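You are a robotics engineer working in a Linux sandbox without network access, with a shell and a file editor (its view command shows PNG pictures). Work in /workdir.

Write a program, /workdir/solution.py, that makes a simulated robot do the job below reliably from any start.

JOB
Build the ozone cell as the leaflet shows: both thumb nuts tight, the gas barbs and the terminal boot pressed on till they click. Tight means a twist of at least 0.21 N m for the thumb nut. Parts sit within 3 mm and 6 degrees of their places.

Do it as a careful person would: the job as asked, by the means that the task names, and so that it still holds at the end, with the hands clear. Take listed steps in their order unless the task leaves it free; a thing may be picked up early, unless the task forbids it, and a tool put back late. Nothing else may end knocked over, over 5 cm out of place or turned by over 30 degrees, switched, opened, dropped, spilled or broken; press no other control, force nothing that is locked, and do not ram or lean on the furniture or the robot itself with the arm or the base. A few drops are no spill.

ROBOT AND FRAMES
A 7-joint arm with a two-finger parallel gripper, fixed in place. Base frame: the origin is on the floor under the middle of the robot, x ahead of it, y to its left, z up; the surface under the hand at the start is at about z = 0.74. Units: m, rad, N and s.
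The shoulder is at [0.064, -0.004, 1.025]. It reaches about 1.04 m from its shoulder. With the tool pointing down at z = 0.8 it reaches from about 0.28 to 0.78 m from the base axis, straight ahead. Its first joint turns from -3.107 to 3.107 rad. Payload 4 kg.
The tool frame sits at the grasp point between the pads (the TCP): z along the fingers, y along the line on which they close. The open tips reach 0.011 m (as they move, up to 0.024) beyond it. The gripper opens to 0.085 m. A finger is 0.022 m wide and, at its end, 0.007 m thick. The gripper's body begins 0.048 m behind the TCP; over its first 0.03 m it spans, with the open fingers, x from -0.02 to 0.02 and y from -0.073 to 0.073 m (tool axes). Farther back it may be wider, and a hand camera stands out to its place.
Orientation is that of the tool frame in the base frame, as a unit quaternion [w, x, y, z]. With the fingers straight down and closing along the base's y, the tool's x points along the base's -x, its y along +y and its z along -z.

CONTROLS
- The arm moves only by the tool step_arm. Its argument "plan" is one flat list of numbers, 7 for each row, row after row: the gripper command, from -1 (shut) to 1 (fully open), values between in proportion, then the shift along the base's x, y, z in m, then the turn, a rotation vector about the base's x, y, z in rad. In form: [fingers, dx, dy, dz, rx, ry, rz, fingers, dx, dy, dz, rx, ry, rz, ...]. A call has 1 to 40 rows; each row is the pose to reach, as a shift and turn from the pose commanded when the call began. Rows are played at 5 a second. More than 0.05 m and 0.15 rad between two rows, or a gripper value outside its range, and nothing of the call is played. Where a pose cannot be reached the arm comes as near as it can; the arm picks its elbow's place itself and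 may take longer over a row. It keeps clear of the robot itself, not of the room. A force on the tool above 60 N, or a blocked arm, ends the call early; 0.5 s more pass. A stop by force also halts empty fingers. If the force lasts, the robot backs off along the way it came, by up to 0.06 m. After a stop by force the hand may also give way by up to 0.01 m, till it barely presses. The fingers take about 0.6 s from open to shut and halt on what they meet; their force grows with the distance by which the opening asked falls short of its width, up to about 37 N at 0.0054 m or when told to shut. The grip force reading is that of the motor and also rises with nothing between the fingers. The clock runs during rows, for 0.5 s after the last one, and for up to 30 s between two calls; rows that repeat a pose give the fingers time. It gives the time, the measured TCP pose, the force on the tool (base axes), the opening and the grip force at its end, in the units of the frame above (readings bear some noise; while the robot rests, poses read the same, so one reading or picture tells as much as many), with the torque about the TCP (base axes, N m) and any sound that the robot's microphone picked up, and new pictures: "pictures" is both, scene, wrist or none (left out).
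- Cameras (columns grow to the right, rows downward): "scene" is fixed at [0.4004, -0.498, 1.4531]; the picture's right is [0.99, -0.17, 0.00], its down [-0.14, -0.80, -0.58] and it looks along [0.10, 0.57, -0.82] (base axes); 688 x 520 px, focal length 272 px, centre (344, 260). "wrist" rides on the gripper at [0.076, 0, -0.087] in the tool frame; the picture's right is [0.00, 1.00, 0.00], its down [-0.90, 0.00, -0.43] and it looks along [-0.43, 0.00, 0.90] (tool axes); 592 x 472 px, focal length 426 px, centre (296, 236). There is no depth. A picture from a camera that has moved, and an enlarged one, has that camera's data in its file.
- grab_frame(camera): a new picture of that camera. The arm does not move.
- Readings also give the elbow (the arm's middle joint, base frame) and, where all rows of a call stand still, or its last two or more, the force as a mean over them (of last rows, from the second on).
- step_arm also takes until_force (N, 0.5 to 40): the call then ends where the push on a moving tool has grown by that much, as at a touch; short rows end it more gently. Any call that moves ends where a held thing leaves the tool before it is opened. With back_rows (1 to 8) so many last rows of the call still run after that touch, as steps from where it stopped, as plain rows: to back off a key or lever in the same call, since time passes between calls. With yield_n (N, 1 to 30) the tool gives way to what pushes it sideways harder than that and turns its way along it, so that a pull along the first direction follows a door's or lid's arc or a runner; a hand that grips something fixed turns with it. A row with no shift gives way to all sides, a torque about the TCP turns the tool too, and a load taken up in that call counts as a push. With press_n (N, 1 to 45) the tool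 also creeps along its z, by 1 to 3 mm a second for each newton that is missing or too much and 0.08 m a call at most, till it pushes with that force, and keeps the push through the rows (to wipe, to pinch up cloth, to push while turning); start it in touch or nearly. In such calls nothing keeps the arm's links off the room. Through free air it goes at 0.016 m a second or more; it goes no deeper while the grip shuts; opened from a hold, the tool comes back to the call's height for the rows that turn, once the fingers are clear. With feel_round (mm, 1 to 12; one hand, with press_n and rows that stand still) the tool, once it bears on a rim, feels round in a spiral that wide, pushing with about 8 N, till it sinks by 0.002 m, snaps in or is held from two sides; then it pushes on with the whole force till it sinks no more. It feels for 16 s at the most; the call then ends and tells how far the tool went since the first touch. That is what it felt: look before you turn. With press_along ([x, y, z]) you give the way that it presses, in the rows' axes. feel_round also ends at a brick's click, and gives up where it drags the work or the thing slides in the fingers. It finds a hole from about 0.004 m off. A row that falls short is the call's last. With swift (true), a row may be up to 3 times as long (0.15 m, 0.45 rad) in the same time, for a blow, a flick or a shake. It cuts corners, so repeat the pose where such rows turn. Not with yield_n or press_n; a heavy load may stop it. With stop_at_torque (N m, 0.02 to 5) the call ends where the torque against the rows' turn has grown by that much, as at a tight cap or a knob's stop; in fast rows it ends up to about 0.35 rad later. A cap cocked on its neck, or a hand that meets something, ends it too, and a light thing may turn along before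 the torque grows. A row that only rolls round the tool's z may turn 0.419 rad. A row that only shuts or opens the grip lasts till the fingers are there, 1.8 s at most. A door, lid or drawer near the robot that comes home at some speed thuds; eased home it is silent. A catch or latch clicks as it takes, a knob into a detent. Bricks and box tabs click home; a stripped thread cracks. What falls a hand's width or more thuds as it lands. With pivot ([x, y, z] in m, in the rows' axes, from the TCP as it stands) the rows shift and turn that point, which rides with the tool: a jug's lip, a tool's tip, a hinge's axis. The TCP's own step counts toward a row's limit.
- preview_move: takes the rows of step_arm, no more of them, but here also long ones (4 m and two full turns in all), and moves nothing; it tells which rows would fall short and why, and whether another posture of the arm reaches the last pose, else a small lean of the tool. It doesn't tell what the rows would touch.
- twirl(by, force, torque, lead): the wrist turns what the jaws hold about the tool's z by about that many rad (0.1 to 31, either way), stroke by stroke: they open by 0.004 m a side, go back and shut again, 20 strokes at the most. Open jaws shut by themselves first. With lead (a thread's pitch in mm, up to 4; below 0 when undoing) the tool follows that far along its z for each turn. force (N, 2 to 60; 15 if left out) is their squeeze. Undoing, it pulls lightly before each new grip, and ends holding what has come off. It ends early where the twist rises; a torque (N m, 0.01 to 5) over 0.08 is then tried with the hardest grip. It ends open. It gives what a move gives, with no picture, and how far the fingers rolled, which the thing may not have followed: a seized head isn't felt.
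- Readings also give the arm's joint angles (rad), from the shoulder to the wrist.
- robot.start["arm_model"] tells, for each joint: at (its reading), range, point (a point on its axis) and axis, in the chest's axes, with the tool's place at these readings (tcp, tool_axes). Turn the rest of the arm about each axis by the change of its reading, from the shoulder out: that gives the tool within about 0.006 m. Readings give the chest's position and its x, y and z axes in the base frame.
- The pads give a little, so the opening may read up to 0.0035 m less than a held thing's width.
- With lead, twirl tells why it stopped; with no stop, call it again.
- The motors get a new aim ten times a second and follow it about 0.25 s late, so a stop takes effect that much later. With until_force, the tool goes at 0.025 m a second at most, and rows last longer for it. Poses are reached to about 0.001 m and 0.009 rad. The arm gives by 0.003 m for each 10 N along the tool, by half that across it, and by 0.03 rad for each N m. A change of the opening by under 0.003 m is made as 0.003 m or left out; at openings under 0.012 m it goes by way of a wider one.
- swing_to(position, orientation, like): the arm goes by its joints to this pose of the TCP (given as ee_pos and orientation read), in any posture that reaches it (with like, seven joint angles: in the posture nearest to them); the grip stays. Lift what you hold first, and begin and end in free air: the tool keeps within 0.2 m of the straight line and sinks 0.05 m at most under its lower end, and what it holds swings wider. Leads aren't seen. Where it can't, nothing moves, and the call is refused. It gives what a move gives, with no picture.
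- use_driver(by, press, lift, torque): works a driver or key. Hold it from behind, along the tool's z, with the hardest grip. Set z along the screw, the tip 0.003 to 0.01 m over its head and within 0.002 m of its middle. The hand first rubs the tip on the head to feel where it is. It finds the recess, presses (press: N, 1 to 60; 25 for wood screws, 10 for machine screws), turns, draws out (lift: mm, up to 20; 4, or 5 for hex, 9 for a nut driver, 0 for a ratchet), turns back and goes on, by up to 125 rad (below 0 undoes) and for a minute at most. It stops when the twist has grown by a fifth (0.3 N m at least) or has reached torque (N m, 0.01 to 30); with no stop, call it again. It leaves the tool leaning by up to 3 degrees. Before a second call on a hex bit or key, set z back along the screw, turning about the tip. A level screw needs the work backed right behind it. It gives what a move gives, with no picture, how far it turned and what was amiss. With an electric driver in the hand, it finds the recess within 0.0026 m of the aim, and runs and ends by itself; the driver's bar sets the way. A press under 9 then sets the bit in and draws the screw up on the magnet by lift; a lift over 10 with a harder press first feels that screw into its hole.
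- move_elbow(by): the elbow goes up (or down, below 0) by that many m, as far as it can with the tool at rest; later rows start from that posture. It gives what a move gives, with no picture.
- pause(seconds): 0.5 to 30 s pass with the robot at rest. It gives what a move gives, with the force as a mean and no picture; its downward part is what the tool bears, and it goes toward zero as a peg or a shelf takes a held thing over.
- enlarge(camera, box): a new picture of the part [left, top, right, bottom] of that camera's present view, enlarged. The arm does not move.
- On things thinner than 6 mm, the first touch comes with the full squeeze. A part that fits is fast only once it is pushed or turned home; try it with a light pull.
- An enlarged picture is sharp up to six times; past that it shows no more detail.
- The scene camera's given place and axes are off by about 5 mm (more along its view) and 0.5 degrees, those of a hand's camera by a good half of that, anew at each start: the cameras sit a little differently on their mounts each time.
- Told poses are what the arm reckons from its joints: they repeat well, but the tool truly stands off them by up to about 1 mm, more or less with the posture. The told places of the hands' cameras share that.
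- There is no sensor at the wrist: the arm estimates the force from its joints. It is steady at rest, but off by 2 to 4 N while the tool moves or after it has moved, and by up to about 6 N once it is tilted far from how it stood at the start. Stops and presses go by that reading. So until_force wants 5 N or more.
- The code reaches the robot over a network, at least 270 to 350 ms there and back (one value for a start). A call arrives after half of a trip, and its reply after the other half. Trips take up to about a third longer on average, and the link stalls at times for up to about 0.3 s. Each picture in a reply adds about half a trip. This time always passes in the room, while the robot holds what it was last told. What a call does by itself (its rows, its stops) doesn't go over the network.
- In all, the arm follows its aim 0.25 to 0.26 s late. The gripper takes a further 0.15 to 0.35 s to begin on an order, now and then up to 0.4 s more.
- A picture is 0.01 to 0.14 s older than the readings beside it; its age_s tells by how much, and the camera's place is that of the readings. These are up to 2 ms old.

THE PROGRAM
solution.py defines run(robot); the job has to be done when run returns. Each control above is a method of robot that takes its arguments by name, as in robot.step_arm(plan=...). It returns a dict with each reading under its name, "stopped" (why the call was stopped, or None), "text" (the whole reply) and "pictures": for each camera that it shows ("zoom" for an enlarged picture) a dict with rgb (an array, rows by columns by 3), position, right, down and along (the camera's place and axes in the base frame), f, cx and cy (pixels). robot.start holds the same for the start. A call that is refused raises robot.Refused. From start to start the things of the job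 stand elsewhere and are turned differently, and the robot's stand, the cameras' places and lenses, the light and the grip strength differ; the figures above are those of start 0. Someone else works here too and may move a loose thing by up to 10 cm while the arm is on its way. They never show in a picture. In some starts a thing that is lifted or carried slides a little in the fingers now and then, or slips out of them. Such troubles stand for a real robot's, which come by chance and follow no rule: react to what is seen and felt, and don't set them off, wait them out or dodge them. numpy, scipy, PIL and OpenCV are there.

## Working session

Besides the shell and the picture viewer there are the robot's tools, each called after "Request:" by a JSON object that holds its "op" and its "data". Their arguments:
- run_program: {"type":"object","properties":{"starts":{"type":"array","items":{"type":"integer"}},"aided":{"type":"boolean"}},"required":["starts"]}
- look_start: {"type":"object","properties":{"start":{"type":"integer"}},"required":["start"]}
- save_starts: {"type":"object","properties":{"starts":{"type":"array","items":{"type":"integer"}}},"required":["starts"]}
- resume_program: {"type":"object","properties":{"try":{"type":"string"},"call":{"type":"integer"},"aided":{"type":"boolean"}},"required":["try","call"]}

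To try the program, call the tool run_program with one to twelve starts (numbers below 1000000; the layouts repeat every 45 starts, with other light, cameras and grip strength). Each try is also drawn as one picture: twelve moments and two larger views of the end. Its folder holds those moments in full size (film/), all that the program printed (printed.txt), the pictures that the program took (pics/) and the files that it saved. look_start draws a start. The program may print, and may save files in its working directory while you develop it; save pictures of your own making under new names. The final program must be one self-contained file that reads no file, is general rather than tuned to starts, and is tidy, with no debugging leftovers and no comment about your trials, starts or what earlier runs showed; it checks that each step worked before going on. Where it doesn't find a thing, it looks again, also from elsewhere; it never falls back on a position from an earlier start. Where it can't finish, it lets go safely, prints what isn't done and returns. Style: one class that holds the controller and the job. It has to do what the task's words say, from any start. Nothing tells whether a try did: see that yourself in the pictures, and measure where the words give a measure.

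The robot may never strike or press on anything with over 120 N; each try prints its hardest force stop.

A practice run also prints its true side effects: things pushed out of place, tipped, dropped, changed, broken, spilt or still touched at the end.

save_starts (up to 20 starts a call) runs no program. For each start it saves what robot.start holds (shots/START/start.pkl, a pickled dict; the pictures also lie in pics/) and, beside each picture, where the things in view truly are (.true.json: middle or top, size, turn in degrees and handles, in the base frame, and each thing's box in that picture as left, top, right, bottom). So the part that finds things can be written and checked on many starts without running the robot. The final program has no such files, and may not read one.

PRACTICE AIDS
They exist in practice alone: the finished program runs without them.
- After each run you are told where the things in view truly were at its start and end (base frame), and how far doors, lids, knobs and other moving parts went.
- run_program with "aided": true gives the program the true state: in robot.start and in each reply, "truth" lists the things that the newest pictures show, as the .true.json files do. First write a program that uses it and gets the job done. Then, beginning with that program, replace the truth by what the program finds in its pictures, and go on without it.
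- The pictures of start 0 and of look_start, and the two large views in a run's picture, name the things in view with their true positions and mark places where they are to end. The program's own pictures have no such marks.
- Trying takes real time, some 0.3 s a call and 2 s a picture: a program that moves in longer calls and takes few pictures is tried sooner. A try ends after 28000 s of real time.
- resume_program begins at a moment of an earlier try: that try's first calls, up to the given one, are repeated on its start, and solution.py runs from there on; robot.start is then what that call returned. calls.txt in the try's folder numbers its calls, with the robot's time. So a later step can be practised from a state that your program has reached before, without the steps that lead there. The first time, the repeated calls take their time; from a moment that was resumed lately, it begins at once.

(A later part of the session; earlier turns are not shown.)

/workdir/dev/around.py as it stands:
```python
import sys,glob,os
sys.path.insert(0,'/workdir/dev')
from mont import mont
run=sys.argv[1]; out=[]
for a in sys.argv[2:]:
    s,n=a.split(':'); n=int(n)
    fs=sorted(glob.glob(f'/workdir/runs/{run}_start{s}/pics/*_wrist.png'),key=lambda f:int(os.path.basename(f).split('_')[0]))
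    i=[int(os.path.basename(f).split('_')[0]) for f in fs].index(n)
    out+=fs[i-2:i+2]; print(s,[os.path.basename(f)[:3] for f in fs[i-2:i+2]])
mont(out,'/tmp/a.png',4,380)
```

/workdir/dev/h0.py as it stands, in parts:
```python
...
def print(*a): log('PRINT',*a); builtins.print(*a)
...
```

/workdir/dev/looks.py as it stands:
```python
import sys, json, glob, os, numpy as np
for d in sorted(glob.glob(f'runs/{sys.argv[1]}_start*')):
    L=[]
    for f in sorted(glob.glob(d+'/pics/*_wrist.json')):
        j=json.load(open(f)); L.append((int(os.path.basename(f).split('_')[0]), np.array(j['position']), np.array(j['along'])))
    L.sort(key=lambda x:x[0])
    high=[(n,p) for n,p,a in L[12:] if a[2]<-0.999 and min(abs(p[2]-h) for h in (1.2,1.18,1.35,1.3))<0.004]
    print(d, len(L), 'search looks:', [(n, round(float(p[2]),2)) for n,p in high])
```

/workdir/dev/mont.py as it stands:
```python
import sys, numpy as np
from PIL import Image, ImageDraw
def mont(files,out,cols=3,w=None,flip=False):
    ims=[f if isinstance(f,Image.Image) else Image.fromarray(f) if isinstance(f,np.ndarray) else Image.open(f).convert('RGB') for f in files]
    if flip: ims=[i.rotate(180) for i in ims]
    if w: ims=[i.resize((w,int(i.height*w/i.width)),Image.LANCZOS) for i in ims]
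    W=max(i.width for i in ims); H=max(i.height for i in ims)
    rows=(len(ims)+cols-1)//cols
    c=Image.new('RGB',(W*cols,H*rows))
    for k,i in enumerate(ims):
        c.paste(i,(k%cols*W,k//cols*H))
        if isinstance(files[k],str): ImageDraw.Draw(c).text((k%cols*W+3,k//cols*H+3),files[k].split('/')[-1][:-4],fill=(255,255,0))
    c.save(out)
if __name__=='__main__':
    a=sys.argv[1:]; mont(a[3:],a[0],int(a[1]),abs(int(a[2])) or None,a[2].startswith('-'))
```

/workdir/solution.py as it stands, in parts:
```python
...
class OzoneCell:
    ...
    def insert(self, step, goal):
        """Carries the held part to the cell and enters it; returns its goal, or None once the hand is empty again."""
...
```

Request:
{"op": "run_program", "data": {"starts": [44,191,192,193,194,195,196,197,198,199,201,206]}}

```text
start 44: the program ran to its end; ended at 1286 s after 495 calls; force stops 0; side effects: none; picture: runs/041_start44/film.png
truly, at the start (base frame, m): cell base middle [0.476, 0.06, 0.819], turned 96.0 degrees; tube seal middle [0.685, 0.152, 0.744], turned -146.0 degrees; tube seal middle [0.314, 0.217, 0.744], turned 116.0 degrees; ceramic tube middle [0.377, -0.261, 0.782], turned -93.0 degrees; cooling disc middle [0.376, 0.301, 0.745], turned -76.0 degrees; cell spacer middle [0.445, -0.103, 0.744], turned 174.0 degrees; cooling disc middle [0.546, 0.366, 0.745], turned 161.0 degrees; cell spacer middle [0.345, -0.045, 0.744], turned 131.0 degrees; cooling disc middle [0.669, 0.251, 0.745], turned -26.0 degrees; cell spacer middle [0.498, 0.245, 0.744], turned 31.0 degrees; cooling disc middle [0.339, 0.401, 0.745], turned -135.0 degrees; cell spacer middle [0.424, 0.222, 0.744], turned 76.0 degrees; cooling disc middle [0.349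, 0.136, 0.745], turned 174.0 degrees; cell head middle [0.493, -0.308, 0.75], turned 91.0 degrees; cell fan middle [0.363, -0.441, 0.77], turned -94.0 degrees; thumb nut middle [0.662, -0.123, 0.747], turned -132.0 degrees
truly, at the end (base frame, m): cell base middle [0.476, 0.06, 0.819], turned 96.0 degrees; cooling disc middle [0.492, 0.062, 0.792], turned -86.0 degrees; cooling disc middle [0.492, 0.061, 0.845], turned 168.0 degrees; cooling disc middle [0.492, 0.061, 0.827], turned -38.0 degrees; cooling disc middle [0.492, 0.061, 0.809], turned -144.0 degrees; cooling disc middle [0.492, 0.061, 0.774], turned -172.0 degrees; cell head middle [0.492, 0.061, 0.872], turned -84.0 degrees; cell fan middle [0.432, 0.055, 0.791], turned -84.0 degrees; thumb nut middle [0.498, -0.006, 0.884], turned 127.0 degrees; gas barb middle [0.495, 0.028, 0.891], turned -83.0 degrees; thumb nut middle [0.484, 0.129, 0.884], turned 108.0 degrees; gas barb middle [0.488, 0.094, 0.891], turned 48.0 degrees; terminal boot middle [0.491, 0.061, 0.892], turned -115.0 degrees
The cell is built: both nuts are tight, and the boot, the barbs and the fan are home.

start 191: the program ran to its end; ended at 1277 s after 496 calls; force stops 0; side effects: none; picture: runs/041_start191/film.png
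truly, at the start (base frame, m): cell base middle [0.516, 0.116, 0.819], turned -10.0 degrees; tube seal middle [0.669, 0.228, 0.744], turned 61.0 degrees; tube seal middle [0.718, 0.428, 0.744], turned -96.0 degrees; ceramic tube middle [0.696, -0.162, 0.782], turned -30.0 degrees; cooling disc middle [0.359, 0.409, 0.745], turned -156.0 degrees; cell spacer middle [0.455, 0.291, 0.744], turned -13.0 degrees; cooling disc middle [0.464, 0.42, 0.745], turned -179.0 degrees; cell spacer middle [0.375, 0.172, 0.744], turned 164.0 degrees; cooling disc middle [0.551, 0.379, 0.745], turned 5.0 degrees; cell spacer middle [0.555, 0.46, 0.744], turned 148.0 degrees; cooling disc middle [0.397, 0.603, 0.745], turned -40.0 degrees; cell spacer middle [0.521, 0.289, 0.744], turned -55.0 degrees; cooling disc middle [0.644, 0.499, 0.745], turned 140.0 degrees; cell head middle [0.656, -0.004, 0.75], turned -91.0 degrees; cell fan middle [0.334, -0.311, 0.77], turned -99.0 degrees; thumb nut middle [0.427, -0.207, 0.747], turned -11.0 degrees
truly, at the end (base frame, m): cell base middle [0.516, 0.116, 0.819], turned -10.0 degrees; cooling disc middle [0.513, 0.101, 0.774], turned 172.0 degrees; cooling disc middle [0.513, 0.101, 0.809], turned 133.0 degrees; cooling disc middle [0.514, 0.1, 0.792], turned -10.0 degrees; cooling disc middle [0.513, 0.1, 0.845], turned -66.0 degrees; cooling disc middle [0.514, 0.101, 0.827], turned 88.0 degrees; cell head middle [0.514, 0.1, 0.872], turned 170.0 degrees; cell fan middle [0.524, 0.16, 0.791], turned -9.0 degrees; thumb nut middle [0.446, 0.112, 0.884], turned 11.0 degrees; gas barb middle [0.547, 0.095, 0.891], turned -104.0 degrees; thumb nut middle [0.581, 0.09, 0.884], turned -175.0 degrees; gas barb middle [0.482, 0.106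, 0.891], turned -99.0 degrees; terminal boot middle [0.514, 0.101, 0.892], turned -114.0 degrees
The cell is built: both nuts are tight, and the boot, the barbs and the fan are home.

start 192: the program ran to its end; ended at 1267 s after 499 calls; force stops 0; side effects: none; picture: runs/041_start192/film.png
truly, at the start (base frame, m): cell base middle [0.581, 0.082, 0.819], turned -90.0 degrees; tube seal middle [0.671, 0.232, 0.744], turned 157.0 degrees; tube seal middle [0.431, 0.236, 0.744], turned 22.0 degrees; ceramic tube middle [0.473, 0.056, 0.782], turned -55.0 degrees; cooling disc middle [0.47, 0.427, 0.745], turned 61.0 degrees; cell spacer middle [0.39, 0.084, 0.744], turned 158.0 degrees; cooling disc middle [0.401, 0.327, 0.745], turned -175.0 degrees; cell spacer middle [0.461, 0.122, 0.744], turned -135.0 degrees; cooling disc middle [0.447, 0.519, 0.745], turned -19.0 degrees; cell spacer middle [0.626, -0.079, 0.744], turned -68.0 degrees; cooling disc middle [0.57, 0.31, 0.745], turned -164.0 degrees; cell spacer middle [0.702, 0.101, 0.744], turned -14.0 degrees; cooling disc middle [0.588, 0.42, 0.745], turned 113.0 degrees; cell head middle [0.485, -0.206, 0.75], turned -81.0 degrees; cell fan middle [0.615, -0.373, 0.77], turned -93.0 degrees; thumb nut middle [0.428, -0.069, 0.747], turned 139.0 degrees
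truly, at the end (base frame, m): cell base middle [0.581, 0.082, 0.819], turned -90.0 degrees; cooling disc middle [0.566, 0.082, 0.827], turned 62.0 degrees; cooling disc middle [0.565, 0.082, 0.809], turned -177.0 degrees; cooling disc middle [0.566, 0.081, 0.845], turned -18.0 degrees; cooling disc middle [0.566, 0.082, 0.774], turned -168.0 degrees; cooling disc middle [0.565, 0.082, 0.792], turned 108.0 degrees; cell head middle [0.566, 0.082, 0.872], turned 90.0 degrees; cell fan middle [0.627, 0.082, 0.791], turned 90.0 degrees; thumb nut middle [0.566, 0.15, 0.884], turned 49.0 degrees; gas barb middle [0.566, 0.049, 0.891], turned -167.0 degrees; thumb nut middle [0.566, 0.014, 0.884], turned -29.0 degrees; gas barb middle [0.566, 0.115, 0.891], turned 139.0 degrees; terminal boot middle [0.566, 0.082, 0.892], turned -132.0 degrees
The cell is built: both nuts are tight, and the boot, the barbs and the fan are home.

start 193: the program ran to its end; ended at 1284 s after 506 calls; force stops 0; side effects: none; picture: runs/041_start193/film.png
truly, at the start (base frame, m): cell base middle [0.539, -0.054, 0.819], turned 2.0 degrees; tube seal middle [0.447, 0.1, 0.744], turned -119.0 degrees; tube seal middle [0.652, 0.151, 0.744], turned -90.0 degrees; ceramic tube middle [0.506, -0.454, 0.782], turned 71.0 degrees; cooling disc middle [0.521, 0.087, 0.745], turned 168.0 degrees; cell spacer middle [0.359, 0.087, 0.744], turned -130.0 degrees; cooling disc middle [0.524, 0.335, 0.745], turned 97.0 degrees; cell spacer middle [0.655, 0.059, 0.744], turned -153.0 degrees; cooling disc middle [0.429, 0.304, 0.745], turned 74.0 degrees; cell spacer middle [0.358, 0.222, 0.744], turned 47.0 degrees; cooling disc middle [0.502, 0.205, 0.745], turned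 -19.0 degrees; cell spacer middle [0.639, 0.339, 0.744], turned -146.0 degrees; cooling disc middle [0.496, 0.456, 0.745], turned 61.0 degrees; cell head middle [0.469, -0.307, 0.75], turned 98.0 degrees; cell fan middle [0.36, -0.425, 0.77], turned -53.0 degrees; thumb nut middle [0.391, -0.078, 0.747], turned -64.0 degrees
truly, at the end (base frame, m): cell base middle [0.538, -0.054, 0.819], turned 3.0 degrees; cooling disc middle [0.539, -0.069, 0.845], turned 99.0 degrees; cooling disc middle [0.539, -0.069, 0.809], turned 76.0 degrees; cooling disc middle [0.539, -0.068, 0.792], turned -25.0 degrees; cooling disc middle [0.539, -0.068, 0.827], turned 62.0 degrees; cell head middle [0.54, -0.069, 0.872], turned -178.0 degrees; cell fan middle [0.537, -0.008, 0.791], turned -177.0 degrees; thumb nut middle [0.471, -0.072, 0.884], turned 44.0 degrees; gas barb middle [0.573, -0.068, 0.891], turned 25.0 degrees; thumb nut middle [0.607, -0.066, 0.884], turned 150.0 degrees; gas barb middle [0.507, -0.071, 0.891], turned 81.0 degrees; terminal boot middle [0.539, -0.069, 0.892], turned 78.0 degrees
The cell is built: both nuts are tight, and the boot, the barbs and the fan are home.

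start 194: the program ran to its end; ended at 1406 s after 574 calls; force stops 0; side effects: none; picture: runs/041_start194/film.png
truly, at the start (base frame, m): cell base middle [0.539, 0.109, 0.819], turned -92.0 degrees; tube seal middle [0.516, -0.04, 0.744], turned 36.0 degrees; tube seal middle [0.649, 0.178, 0.744], turned -76.0 degrees; ceramic tube middle [0.655, -0.034, 0.782], turned -169.0 degrees; cooling disc middle [0.633, 0.259, 0.745], turned -175.0 degrees; cell spacer middle [0.491, 0.395, 0.744], turned -103.0 degrees; cooling disc middle [0.5, 0.313, 0.745], turned -100.0 degrees; cell spacer middle [0.365, 0.001, 0.744], turned -137.0 degrees; cooling disc middle [0.391, 0.419, 0.745], turned 31.0 degrees; cell spacer middle [0.367, 0.55, 0.744], turned 148.0 degrees; cooling disc middle [0.455, 0.525, 0.745], turned -111.0 degrees; cell spacer middle [0.654, 0.346, 0.744], turned -24.0 degrees; cooling disc middle [0.699, 0.432, 0.745], turned -157.0 degrees; cell head middle [0.43, -0.135, 0.75], turned -92.0 degrees; cell fan middle [0.366, -0.249, 0.77], turned -123.0 degrees; thumb nut middle [0.643, 0.036, 0.747], turned 75.0 degrees
truly, at the end (base frame, m): cell base middle [0.539, 0.108, 0.819], turned -92.0 degrees; cooling disc middle [0.523, 0.11, 0.774], turned -172.0 degrees; cooling disc middle [0.524, 0.11, 0.827], turned -106.0 degrees; cooling disc middle [0.523, 0.109, 0.809], turned 28.0 degrees; cooling disc middle [0.524, 0.11, 0.845], turned -111.0 degrees; cooling disc middle [0.523, 0.11, 0.792], turned -134.0 degrees; cell head middle [0.524, 0.11, 0.872], turned 88.0 degrees; cell fan middle [0.585, 0.107, 0.791], turned -92.0 degrees; thumb nut middle [0.522, 0.041, 0.884], turned 89.0 degrees;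 gas barb middle [0.526, 0.143, 0.891], turned -53.0 degrees; thumb nut middle [0.526, 0.177, 0.884], turned -126.0 degrees; gas barb middle [0.523, 0.077, 0.891], turned -95.0 degrees; terminal boot middle [0.524, 0.109, 0.892], turned -120.0 degrees
The cell is built: both nuts are tight, and the boot, the barbs and the fan are home.

start 195: the program ran to its end; ended at 1301 s after 536 calls; force stops 0; side effects: none; picture: runs/041_start195/film.png
truly, at the start (base frame, m): cell base middle [0.67, -0.065, 0.819], turned -72.0 degrees; tube seal middle [0.523, 0.31, 0.744], turned 43.0 degrees; tube seal middle [0.431, 0.038, 0.744], turned 38.0 degrees; ceramic tube middle [0.542, -0.129, 0.782], turned -170.0 degrees; cooling disc middle [0.753, 0.105, 0.745], turned 154.0 degrees; cell spacer middle [0.511, 0.233, 0.744], turned 173.0 degrees; cooling disc middle [0.645, 0.39, 0.745], turned 2.0 degrees; cell spacer middle [0.732, 0.19, 0.744], turned -25.0 degrees; cooling disc middle [0.597, 0.109, 0.745], turned -52.0 degrees; cell spacer middle [0.486, -0.093, 0.744], turned -77.0 degrees; cooling disc middle [0.811, 0.218, 0.745], turned 8.0 degrees; cell spacer middle [0.526, 0.013, 0.744], turned 150.0 degrees; cooling disc middle [0.504, 0.118, 0.745], turned 155.0 degrees; cell head middle [0.634, -0.566, 0.75], turned 153.0 degrees; cell fan middle [0.419, -0.428, 0.77], turned -85.0 degrees; thumb nut middle [0.755, -0.23, 0.747], turned 11.0 degrees
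truly, at the end (base frame, m): cell base middle [0.67, -0.065, 0.819], turned -72.0 degrees; cooling disc middle [0.656, -0.069, 0.809], turned 146.0 degrees; cooling disc middle [0.656, -0.07, 0.845], turned -10.0 degrees; cooling disc middle [0.657, -0.069, 0.792], turned -59.0 degrees; cooling disc middle [0.657, -0.07, 0.827], turned -53.0 degrees; cooling disc middle [0.656, -0.07, 0.774], turned 147.0 degrees; cell head middle [0.656, -0.069, 0.872], turned 108.0 degrees; cell fan middle [0.714, -0.052, 0.791], turned -72.0 degrees; thumb nut middle [0.635, -0.005, 0.884], turned 31.0 degrees; gas barb middle [0.666, -0.1, 0.891], turned -142.0 degrees; thumb nut middle [0.677, -0.134, 0.884], turned -74.0 degrees; gas barb middle [0.646, -0.037, 0.891], turned -86.0 degrees; terminal boot middle [0.656, -0.07, 0.892], turned -146.0 degrees
The cell is built: both nuts are tight, and the boot, the barbs and the fan are home.

start 196: the program ran to its end; ended at 1462 s after 628 calls; force stops 0; side effects: none; picture: runs/041_start196/film.png
truly, at the start (base frame, m): cell base middle [0.614, 0.092, 0.819], turned -91.0 degrees; tube seal middle [0.73, 0.105, 0.744], turned -98.0 degrees; tube seal middle [0.651, -0.093, 0.744], turned 4.0 degrees; ceramic tube middle [0.43, -0.031, 0.782], turned -160.0 degrees; cooling disc middle [0.463, 0.447, 0.745], turned 3.0 degrees; cell spacer middle [0.548, 0.251, 0.744], turned 22.0 degrees; cooling disc middle [0.365, 0.135, 0.745], turned 157.0 degrees; cell spacer middle [0.462, 0.241, 0.744], turned -101.0 degrees; cooling disc middle [0.592, 0.349, 0.745], turned 48.0 degrees; cell spacer middle [0.685, 0.268, 0.744], turned 76.0 degrees; cooling disc middle [0.452, 0.106, 0.745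], turned -82.0 degrees; cell spacer middle [0.527, -0.037, 0.744], turned -89.0 degrees; cooling disc middle [0.713, 0.466, 0.745], turned 50.0 degrees; cell head middle [0.523, -0.137, 0.75], turned 175.0 degrees; cell fan middle [0.364, -0.264, 0.77], turned -68.0 degrees; thumb nut middle [0.39, -0.08, 0.747], turned -77.0 degrees
truly, at the end (base frame, m): cell base middle [0.614, 0.092, 0.819], turned -91.0 degrees; cooling disc middle [0.599, 0.091, 0.845], turned 3.0 degrees; cooling disc middle [0.598, 0.091, 0.792], turned 159.0 degrees; cooling disc middle [0.599, 0.091, 0.827], turned 43.0 degrees; cooling disc middle [0.598, 0.091, 0.774], turned -102.0 degrees; cooling disc middle [0.599, 0.091, 0.809], turned 66.0 degrees; cell head middle [0.599, 0.092, 0.872], turned -91.0 degrees; cell fan middle [0.659, 0.09, 0.791], turned -91.0 degrees; thumb nut middle [0.6, 0.16, 0.884], turned -169.0 degrees; gas barb middle [0.6, 0.125, 0.891], turned 163.0 degrees; thumb nut middle [0.598, 0.024, 0.884], turned -174.0 degrees; gas barb middle [0.599, 0.059, 0.891], turned -89.0 degrees; terminal boot middle [0.599, 0.092, 0.892], turned 175.0 degrees
The cell is built: both nuts are tight, and the boot, the barbs and the fan are home.

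start 197: the program ran to its end; ended at 1327 s after 519 calls; force stops 0; side effects: none; picture: runs/041_start197/film.png
truly, at the start (base frame, m): cell base middle [0.634, 0.011, 0.819], turned -118.0 degrees; tube seal middle [0.441, -0.06, 0.744], turned -84.0 degrees; tube seal middle [0.497, 0.397, 0.744], turned -137.0 degrees; ceramic tube middle [0.419, -0.231, 0.782], turned -91.0 degrees; cooling disc middle [0.447, 0.531, 0.745], turned -125.0 degrees; cell spacer middle [0.489, 0.231, 0.744], turned 25.0 degrees; cooling disc middle [0.676, 0.203, 0.745], turned -53.0 degrees; cell spacer middle [0.639, 0.482, 0.744], turned 71.0 degrees; cooling disc middle [0.693, 0.379, 0.745], turned -100.0 degrees; cell spacer middle [0.566, 0.159, 0.744], turned 10.0 degrees; cooling disc middle [0.413, 0.315, 0.745], turned -86.0 degrees; cell spacer middle [0.4, 0.232, 0.744], turned 26.0 degrees; cooling disc middle [0.6, 0.378, 0.745], turned -4.0 degrees; cell head middle [0.417, 0.086, 0.75], turned 64.0 degrees; cell fan middle [0.366, -0.22, 0.77], turned -124.0 degrees; thumb nut middle [0.479, -0.154, 0.747], turned 167.0 degrees
truly, at the end (base frame, m): cell base middle [0.635, 0.011, 0.819], turned -118.0 degrees; cooling disc middle [0.622, 0.017, 0.845], turned -153.0 degrees; cooling disc middle [0.622, 0.018, 0.774], turned -45.0 degrees; cooling disc middle [0.622, 0.017, 0.809], turned -103.0 degrees; cooling disc middle [0.622, 0.017, 0.827], turned -82.0 degrees; cooling disc middle [0.622, 0.017, 0.792], turned -34.0 degrees; cell head middle [0.622, 0.018, 0.872], turned 62.0 degrees; cell fan middle [0.675, -0.01, 0.791], turned -118.0 degrees; thumb nut middle [0.653, 0.078, 0.884], turned 92.0 degrees; gas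 barb middle [0.638, 0.047, 0.891], turned 163.0 degrees; thumb nut middle [0.59, -0.042, 0.884], turned 134.0 degrees; gas barb middle [0.607, -0.011, 0.891], turned 109.0 degrees; terminal boot middle [0.621, 0.018, 0.892], turned 137.0 degrees
The cell is built: both nuts are tight, and the boot, the barbs and the fan are home.

start 198: the program ran to its end; ended at 1374 s after 586 calls; force stops 0; side effects: none; picture: runs/041_start198/film.png
truly, at the start (base frame, m): cell base middle [0.643, -0.097, 0.819], turned 113.0 degrees; tube seal middle [0.424, -0.093, 0.744], turned 112.0 degrees; tube seal middle [0.562, 0.377, 0.744], turned -60.0 degrees; ceramic tube middle [0.615, -0.468, 0.782], turned 135.0 degrees; cooling disc middle [0.408, 0.013, 0.745], turned -55.0 degrees; cell spacer middle [0.646, 0.355, 0.744], turned -8.0 degrees; cooling disc middle [0.511, 0.076, 0.745], turned -78.0 degrees; cell spacer middle [0.671, 0.169, 0.744], turned 109.0 degrees; cooling disc middle [0.345, 0.276, 0.745], turned -10.0 degrees; cell spacer middle [0.505, -0.07, 0.744], turned 149.0 degrees; cooling disc middle [0.456, 0.307, 0.745], turned 8.0 degrees; cell spacer middle [0.715, 0.281, 0.744], turned -42.0 degrees; cooling disc middle [0.4, 0.154, 0.745], turned -95.0 degrees; cell head middle [0.365, -0.437, 0.75], turned -104.0 degrees; cell fan middle [0.491, -0.365, 0.77], turned -102.0 degrees; thumb nut middle [0.737, -0.299, 0.747], turned 129.0 degrees
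truly, at the end (base frame, m): cell base middle [0.643, -0.097, 0.819], turned 113.0 degrees; cooling disc middle [0.657, -0.091, 0.774], turned -54.0 degrees; cooling disc middle [0.657, -0.092, 0.809], turned -67.0 degrees; cooling disc middle [0.657, -0.092, 0.827], turned -38.0 degrees; cooling disc middle [0.657, -0.092, 0.845], turned 8.0 degrees; cooling disc middle [0.657, -0.091, 0.792], turned -99.0 degrees; cell head middle [0.658, -0.091, 0.872], turned -67.0 degrees; cell fan middle [0.602, -0.116, 0.791], turned 113.0 degrees; thumb nut middle [0.684, -0.154, 0.884], turned 139.0 degrees; gas barb middle [0.67, -0.122, 0.891], turned -142.0 degrees; thumb nut middle [0.63, -0.029, 0.884], turned 168.0 degrees; gas barb middle [0.645, -0.061, 0.891], turned -165.0 degrees; terminal boot middle [0.657, -0.092, 0.892], turned -157.0 degrees
The cell is built: both nuts are tight, and the boot, the barbs and the fan are home.

start 199: the program ran to its end; ended at 1304 s after 510 calls; force stops 0; side effects: none; picture: runs/041_start199/film.png
truly, at the start (base frame, m): cell base middle [0.579, -0.031, 0.819], turned -41.0 degrees; tube seal middle [0.507, 0.272, 0.744], turned 4.0 degrees; tube seal middle [0.355, -0.14, 0.744], turned 101.0 degrees; ceramic tube middle [0.403, -0.324, 0.782], turned -157.0 degrees; cooling disc middle [0.4, 0.175, 0.745], turned -170.0 degrees; cell spacer middle [0.336, 0.397, 0.744], turned -99.0 degrees; cooling disc middle [0.387, -0.011, 0.745], turned 132.0 degrees; cell spacer middle [0.42, 0.09, 0.744], turned 38.0 degrees; cooling disc middle [0.371, 0.288, 0.745], turned 166.0 degrees; cell spacer middle [0.322, 0.166, 0.744], turned -31.0 degrees; cooling disc middle [0.621, 0.156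, 0.745], turned 116.0 degrees; cell spacer middle [0.481, 0.385, 0.744], turned 64.0 degrees; cooling disc middle [0.651, 0.295, 0.745], turned 167.0 degrees; cell head middle [0.504, -0.338, 0.75], turned -93.0 degrees; cell fan middle [0.491, -0.548, 0.77], turned -121.0 degrees; thumb nut middle [0.513, -0.205, 0.747], turned -46.0 degrees
truly, at the end (base frame, m): cell base middle [0.579, -0.031, 0.819], turned -41.0 degrees; cooling disc middle [0.57, -0.043, 0.792], turned -176.0 degrees; cooling disc middle [0.569, -0.042, 0.774], turned 133.0 degrees; cooling disc middle [0.57, -0.042, 0.809], turned 153.0 degrees; cooling disc middle [0.57, -0.043, 0.827], turned 95.0 degrees; cooling disc middle [0.57, -0.043, 0.845], turned 145.0 degrees; cell head middle [0.57, -0.042, 0.872], turned -41.0 degrees; cell fan middle [0.609, 0.003, 0.791], turned 139.0 degrees; thumb nut middle [0.518, 0.002, 0.884], turned -27.0 degrees; gas barb middle [0.594, -0.064, 0.891], turned -105.0 degrees; thumb nut middle [0.621, -0.087, 0.884], turned -63.0 degrees; gas barb middle [0.545, -0.021, 0.891], turned -130.0 degrees; terminal boot middle [0.569, -0.043, 0.892], turned -146.0 degrees
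The cell is built: both nuts are tight, and the boot, the barbs and the fan are home.

start 201: the program ran to its end; ended at 1315 s after 531 calls; force stops 0; side effects: none; picture: runs/041_start201/film.png
truly, at the start (base frame, m): cell base middle [0.612, -0.132, 0.819], turned -89.0 degrees; tube seal middle [0.67, 0.09, 0.744], turned -135.0 degrees; tube seal middle [0.58, 0.31, 0.744], turned -64.0 degrees; ceramic tube middle [0.375, -0.211, 0.782], turned -153.0 degrees; cooling disc middle [0.408, 0.204, 0.745], turned -75.0 degrees; cell spacer middle [0.601, 0.2, 0.744], turned -5.0 degrees; cooling disc middle [0.379, 0.054, 0.745], turned 150.0 degrees; cell spacer middle [0.384, -0.062, 0.744], turned 115.0 degrees; cooling disc middle [0.635, 0.391, 0.745], turned 76.0 degrees; cell spacer middle [0.718, 0.023, 0.744], turned 106.0 degrees; cooling disc middle [0.392, 0.315, 0.745], turned 120.0 degrees; cell spacer middle [0.737, 0.325, 0.744], turned -166.0 degrees; cooling disc middle [0.536, 0.058, 0.745], turned 86.0 degrees; cell head middle [0.716, -0.443, 0.75], turned -86.0 degrees; cell fan middle [0.377, -0.488, 0.77], turned -64.0 degrees; thumb nut middle [0.455, -0.392, 0.747], turned -123.0 degrees
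truly, at the end (base frame, m): cell base middle [0.612, -0.132, 0.819], turned -89.0 degrees; cooling disc middle [0.596, -0.132, 0.792], turned -71.0 degrees; cooling disc middle [0.597, -0.132, 0.827], turned 146.0 degrees; cooling disc middle [0.597, -0.133, 0.774], turned 73.0 degrees; cooling disc middle [0.596, -0.132, 0.845], turned 121.0 degrees; cooling disc middle [0.597, -0.132, 0.809], turned 86.0 degrees; cell head middle [0.597, -0.132, 0.872], turned 91.0 degrees; cell fan middle [0.658, -0.132, 0.791], turned -89.0 degrees; thumb nut middle [0.598, -0.2, 0.884], turned -133.0 degrees; gas barb middle [0.598, -0.165, 0.891], turned -121.0 degrees; thumb nut middle [0.596, -0.064, 0.884], turned 41.0 degrees; gas barb middle [0.597, -0.099, 0.891], turned 46.0 degrees; terminal boot middle [0.597, -0.132, 0.892], turned -164.0 degrees
The cell is built: both nuts are tight, and the boot, the barbs and the fan are home.

start 206: the program ran to its end; ended at 1653 s after 667 calls; force stops 0; side effects: none; picture: runs/041_start206/film.png
truly, at the start (base frame, m): cell base middle [0.582, 0.0, 0.819], turned -90.0 degrees; tube seal middle [0.445, 0.496, 0.744], turned -25.0 degrees; tube seal middle [0.573, 0.31, 0.744], turned -114.0 degrees; ceramic tube middle [0.687, -0.092, 0.782], turned 47.0 degrees; cooling disc middle [0.696, 0.174, 0.745], turned -103.0 degrees; cell spacer middle [0.56, 0.142, 0.744], turned 75.0 degrees; cooling disc middle [0.39, 0.394, 0.745], turned 38.0 degrees; cell spacer middle [0.551, 0.39, 0.744], turned 14.0 degrees; cooling disc middle [0.771, 0.377, 0.745], turned -134.0 degrees; cell spacer middle [0.574, 0.218, 0.744], turned 0.0 degrees; cooling disc middle [0.666, 0.323, 0.745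], turned 26.0 degrees; cell spacer middle [0.717, 0.078, 0.744], turned -133.0 degrees; cooling disc middle [0.697, 0.492, 0.745], turned 120.0 degrees; cell head middle [0.389, 0.015, 0.75], turned 93.0 degrees; cell fan middle [0.453, -0.329, 0.77], turned -118.0 degrees; thumb nut middle [0.411, -0.464, 0.747], turned -30.0 degrees
truly, at the end (base frame, m): cell base middle [0.582, 0.0, 0.819], turned -90.0 degrees; cooling disc middle [0.567, -0.001, 0.774], turned -111.0 degrees; cooling disc middle [0.567, 0.0, 0.792], turned -16.0 degrees; cooling disc middle [0.567, 0.0, 0.845], turned 136.0 degrees; cooling disc middle [0.567, 0.0, 0.809], turned -35.0 degrees; cooling disc middle [0.567, 0.0, 0.827], turned 31.0 degrees; cell head middle [0.568, 0.0, 0.872], turned 90.0 degrees; cell fan middle [0.628, -0.001, 0.791], turned -90.0 degrees; thumb nut middle [0.567, -0.068, 0.884], turned -59.0 degrees; gas barb middle [0.568, -0.033, 0.891], turned 166.0 degrees; thumb nut middle [0.567, 0.068, 0.884], turned -34.0 degrees; gas barb middle [0.568, 0.033, 0.891], turned 120.0 degrees; terminal boot middle [0.567, 0.0, 0.892], turned 120.0 degrees
The cell is built: both nuts are tight, and the boot, the barbs and the fan are home.
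```

```bash
cd /workdir; cmp solution.py runs/041_start44/solution.py && echo same; python3 dev/looks.py 041; for s in 44 191 192 193 194 195 196 197 198 199 201 206; do echo -n "$s: "; cut -d' ' -f4- runs/041_start$s/calls.txt | sort | uniq -c | tr '\n' ' '; echo; done
python3 - <<'EOF'
import sys,glob,os
sys.path.insert(0,'/workdir/dev')
from mont import mont
fs=sorted(glob.glob('/workdir/runs/041_start193/pics/*_wrist.png'),key=lambda f:int(os.path.basename(f).split('_')[0]))
print(len(fs))
mont(fs[17:35]+fs[-6:],'/tmp/a.png',6,260)
EOF
```

```text
same
runs/041_start191 77 search looks: [(205, 1.2), (551, 1.3)]
runs/041_start192 76 search looks: [(49, 1.2), (554, 1.3)]
runs/041_start193 76 search looks: [(564, 1.3)]
runs/041_start194 80 search looks: [(632, 1.3)]
runs/041_start195 74 search looks: [(591, 1.3)]
runs/041_start196 77 search looks: [(687, 1.3)]
runs/041_start197 77 search looks: [(164, 1.2), (573, 1.3)]
runs/041_start198 79 search looks: [(378, 1.2), (644, 1.3)]
runs/041_start199 78 search looks: [(49, 1.2), (159, 1.2), (565, 1.3)]
runs/041_start201 77 search looks: [(587, 1.3)]
runs/041_start206 98 search looks: [(184, 1.2), (186, 1.2), (189, 1.2), (191, 1.2), (193, 1.2), (196, 1.2), (319, 1.2), (321, 1.2), (323, 1.2), (326, 1.2), (328, 1.2), (330, 1.2), (728, 1.3)]
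runs/041_start44 73 search looks: [(551, 1.3)]
44:      72 grab_frame     355 step_arm      62 swing_to       6 twirl 
191:      76 grab_frame     351 step_arm      63 swing_to       6 twirl 
192:      75 grab_frame     351 step_arm      65 swing_to       6 twirl 
193:      75 grab_frame     359 step_arm      66 swing_to       6 twirl 
194:      79 grab_frame     422 step_arm      66 swing_to       6 twirl 
195:      73 grab_frame     390 step_arm      67 swing_to       6 twirl 
196:      76 grab_frame     479 step_arm      66 swing_to       7 twirl 
197:      76 grab_frame     368 step_arm      68 swing_to       6 twirl 
198:      78 grab_frame     433 step_arm      69 swing_to       6 twirl 
199:      77 grab_frame     361 step_arm      66 swing_to       6 twirl 
201:      76 grab_frame     376 step_arm      71 swing_to       6 twirl 
206:      97 grab_frame     474 step_arm      87 swing_to       6 twirl 
76
```

View /tmp/a.png

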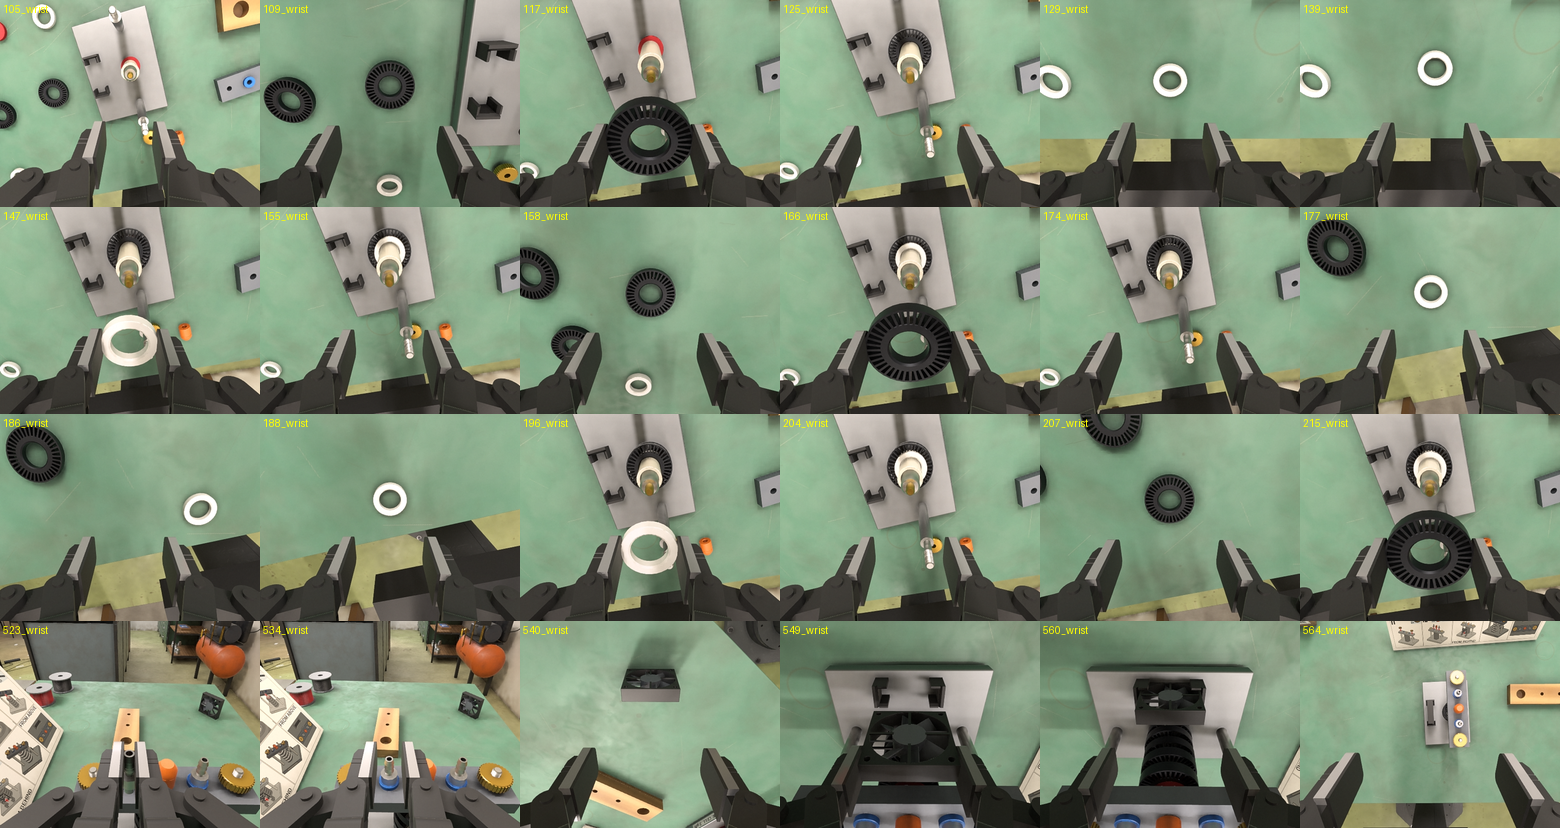

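View /workdir/runs/041_start193/film.png

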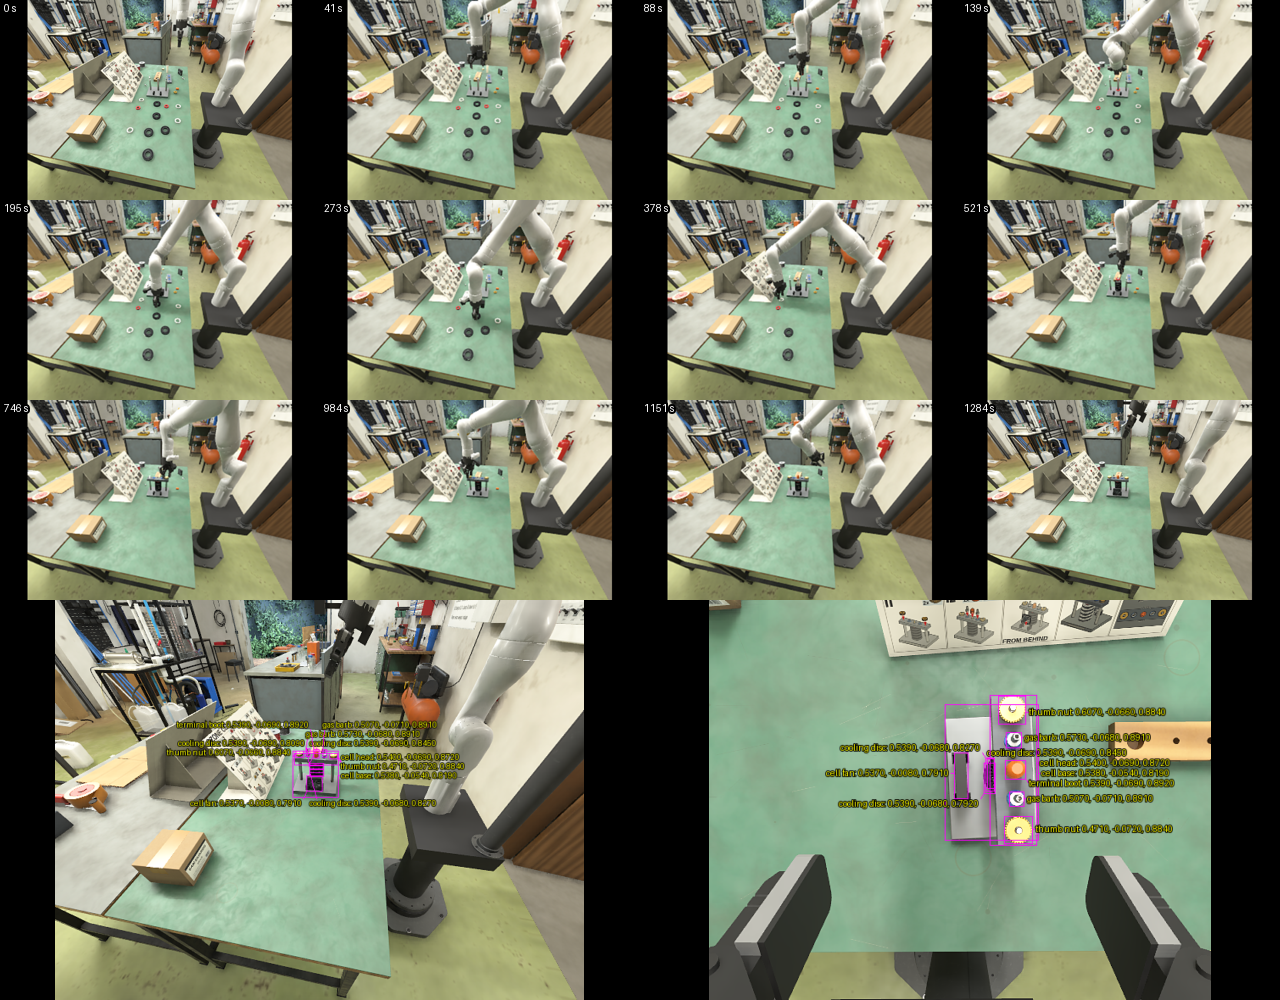

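```bash
cd /workdir; python3 - <<'EOF'
import glob,os,json,numpy as np
for run in sorted(glob.glob('runs/04[01]_start*')):
    calls=[l.split() for l in open(run+'/calls.txt')]
    seg=[];n=0;tw=0;k=0
    for c in calls:
        if c[3]=='grab_frame': seg.append(f'{n}{"t"*tw}'); n=0;tw=0
        else:
            n+=1; tw+=c[3]=='twirl'
    print(run[5:], ' '.join(seg[11:]))
EOF
```

```text
040_start32 2 7 6 7 20 6 12 2 6 6 2 9 2 8 6 2 6 6 2 6 6 2 6 6 2 6 6 2 9 2 6 6 2 6 6 2 6 6 4 8 7 18 6 11 4 6 6 14ttt 1 6 6 14ttt 2 12 9 14 5 12 1 10 4 9 16 5 8 9 2
040_start33 2 6 7 18 8 11 2 8 6 2 6 6 2 8 6 2 6 6 2 6 6 2 6 6 2 6 6 2 6 6 2 6 6 2 6 7 19 2 8 11 2 6 6 14ttt 1 6 6 14ttt 4 10 10 6 9 9 2 7 1 9 9 6 8 9 2
040_start34 2 6 7 20 6 12 2 6 6 2 6 6 16 8 6 2 6 6 16 6 6 2 8 6 2 6 6 2 6 6 2 9 2 6 6 2 8 6 7 20 6 11 4 6 6 14ttt 1 6 6 14ttt 2 12 9 10 5 9 9 4 9 11 5 8 10 2
040_start35 2 6 7 47 6 12 2 6 6 2 8 6 4 8 6 2 6 6 4 8 6 2 6 6 2 6 6 2 6 6 2 6 6 2 6 7 18 8 11 2 6 6 14ttt 1 6 6 14ttt 2 7 8 5 9 10 5 12 9 15 5 8 10 2
040_start36 2 6 7 20 6 12 2 6 6 2 6 6 2 6 6 2 6 6 2 6 6 2 6 6 2 6 6 2 6 6 2 6 6 4 8 7 18 6 11 2 6 6 14ttt 1 6 12 14ttt 2 9 11 5 9 10 4 9 9 5 6 9 2
040_start37 2 6 7 18 6 11 4 8 6 2 8 6 2 7 2 2 6 6 2 6 6 2 6 6 2 6 6 2 6 6 2 6 6 2 6 6 2 6 7 19 8 10 4 6 6 14ttt 1 6 6 14ttt 2 9 8 5 10 9 6 12 9 11 5 8 9 2
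040_start38 2 8 7 48 6 13 2 8 6 2 6 6 5 10 6 4 6 6 2 6 6 2 6 6 2 6 6 2 6 6 2 8 6 2 6 7 20 6 12 2 6 10 14ttt 3 8 6 14ttt 4 12 9 12 5 9 11 4 9 12 5 6 10 2
040_start39 2 6 7 21 6 13 2 6 6 2 8 6 4 8 8 6 2 6 6 2 6 6 2 8 6 6 16 6 6 2 6 6 2 8 6 2 6 7 19 8 11 2 6 6 14ttt 1 8 6 14ttt 2 9 11 5 9 10 5 14 9 12 5 1 1 1 1 1 1 1 2 6 9 2
040_start40 2 6 7 20 6 11 2 8 6 2 6 6 2 6 6 2 6 6 2 8 6 2 6 6 2 8 6 4 8 6 2 6 6 2 6 7 18 6 11 2 6 6 14ttt 1 6 6 14ttt 2 9 9 5 9 9 5 10 9 5 6 10 2
040_start41 4 8 7 18 2 6 11 2 6 6 2 6 6 2 6 6 2 8 6 2 6 6 2 6 6 2 6 6 2 6 6 2 6 6 4 8 7 17 8 11 2 6 6 14ttt 1 6 6 14ttt 2 9 10 3 8 11 5 10 10 6 6 9 2
040_start42 2 6 7 23 6 13 2 6 6 2 6 6 2 8 6 4 8 6 2 6 6 2 6 6 2 6 6 4 8 6 2 6 6 2 6 7 20 6 12 2 8 6 14ttt 1 6 6 14ttt 2 9 10 5 11 17 4 9 12 5 12 8 10 2
040_start43 2 6 7 31 6 12 2 6 6 4 8 6 4 7 2 2 8 6 2 6 6 2 6 6 2 6 6 2 6 6 2 6 6 2 6 6 2 6 7 22 8 12 4 6 6 14ttt 1 6 10 14ttt 13 9 10 5 9 12 4 9 22 5 8 10 2
041_start191 2 8 6 7 19 6 12 2 6 6 2 6 6 2 6 6 2 6 6 2 7 2 2 6 6 2 6 6 2 8 7 6 4 8 6 2 6 6 2 6 7 20 8 11 2 6 6 14ttt 1 8 6 14ttt 2 9 9 5 9 11 4 7 10 3 8 9 2
041_start192 2 7 2 2 6 7 18 6 12 2 8 6 2 6 6 2 6 6 4 8 6 2 6 6 2 6 6 2 8 6 2 6 6 2 6 6 2 6 7 21 8 11 4 6 6 14ttt 1 6 6 14ttt 2 12 11 9 3 9 11 4 9 10 5 6 10 2
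041_start193 2 6 7 19 6 12 2 6 6 2 8 6 6 2 6 6 2 7 1 6 6 2 6 6 2 6 6 2 6 6 2 6 6 2 6 6 2 6 7 18 6 11 4 8 6 14ttt 1 6 6 14ttt 14 9 9 5 9 9 5 12 9 10 5 8 10 2
041_start194 2 7 3 8 7 19 8 6 11 2 8 8 6 2 6 6 2 6 6 2 6 6 2 8 8 4 8 6 4 8 6 2 6 6 2 8 6 8 2 6 7 20 8 11 2 8 6 14ttt 13 6 6 14ttt 2 12 10 16 13 5 8 10 9 4 9 10 4 8 9 2
041_start195 2 6 7 46 6 13 2 8 6 2 6 6 4 8 6 2 6 6 2 6 6 2 6 6 2 6 6 2 6 6 2 6 6 2 8 7 20 8 12 4 9 6 14ttt 15 6 6 14ttt 2 9 9 5 8 1 9 12 4 9 14 5 8 11 2
041_start196 2 6 7 20 21 22 6 16 28 27 2 6 6 2 6 6 2 6 6 4 8 6 2 6 6 4 8 6 4 8 6 4 8 6 2 8 6 4 8 7 27 8 11 2 6 6 17tttt 3 8 6 15ttt 3 12 9 10 5 9 12 5 11 9 5 8 14 2
041_start197 2 8 7 20 6 13 2 8 6 2 6 6 2 7 2 2 6 6 2 6 6 4 8 6 2 6 6 2 6 6 2 6 6 2 6 6 2 6 7 19 6 11 2 8 6 14ttt 1 6 6 14ttt 13 10 10 5 9 14 1 5 12 9 12 5 8 9 2
041_start198 2 6 7 38 30 6 13 2 6 6 2 6 6 2 7 1 8 6 2 6 6 2 8 6 4 8 6 2 8 6 6 2 6 6 2 8 6 6 2 9 2 6 7 20 6 12 4 6 6 14ttt 13 6 6 14ttt 13 9 11 5 9 12 4 9 9 5 6 10 2
041_start199 2 9 2 6 7 19 6 12 2 8 6 4 7 2 2 6 6 4 8 6 2 6 6 2 8 6 6 2 6 6 2 6 6 4 9 6 2 6 6 2 6 7 18 6 11 2 6 6 14ttt 1 6 6 14ttt 2 9 9 5 9 11 4 9 10 3 8 14 2
041_start201 2 7 1 6 7 20 6 12 2 6 6 2 6 6 2 6 6 2 6 6 2 8 6 2 6 6 2 6 6 4 8 6 2 6 6 4 8 7 19 11 1 13 3 6 6 14ttt 13 6 6 14ttt 2 9 13 5 11 12 9 10 4 9 9 5 8 10 2
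041_start206 2 8 7 20 6 12 2 6 6 4 7 6 6 2 6 6 4 2 1 1 1 1 1 4 7 9 11 9 11 11 9 11 11 7 2 1 1 1 1 1 2 8 6 2 6 6 4 8 6 2 6 6 2 6 6 2 6 6 2 6 7 18 8 11 2 6 8 14ttt 13 6 8 14ttt 4 10 10 5 17 9 10 1 9 9 5 8 20 2
041_start44 2 6 7 18 6 11 2 6 6 4 8 6 4 8 6 4 8 6 4 8 6 2 6 6 2 6 6 4 8 6 2 6 6 2 6 7 17 6 11 2 6 6 14ttt 1 7 6 14ttt 13 7 13 3 9 9 4 12 8 9 5 8 9 2
```

```bash
cd /workdir; python3 dev/around.py 041 191:205 192:49 197:164 198:378; cp /tmp/a.png /tmp/a1.png; python3 dev/around.py 041 199:49 199:159 206:184 206:319; cp /tmp/a.png /tmp/a2.png
```

```text
191 ['193', '202', '205', '209']
192 ['034', '044', '049', '053']
197 ['151', '160', '164', '167']
198 ['364', '367', '378', '381']
199 ['031', '035', '049', '053']
199 ['147', '156', '159', '163']
206 ['175', '181', '184', '186']
206 ['307', '316', '319', '321']
```

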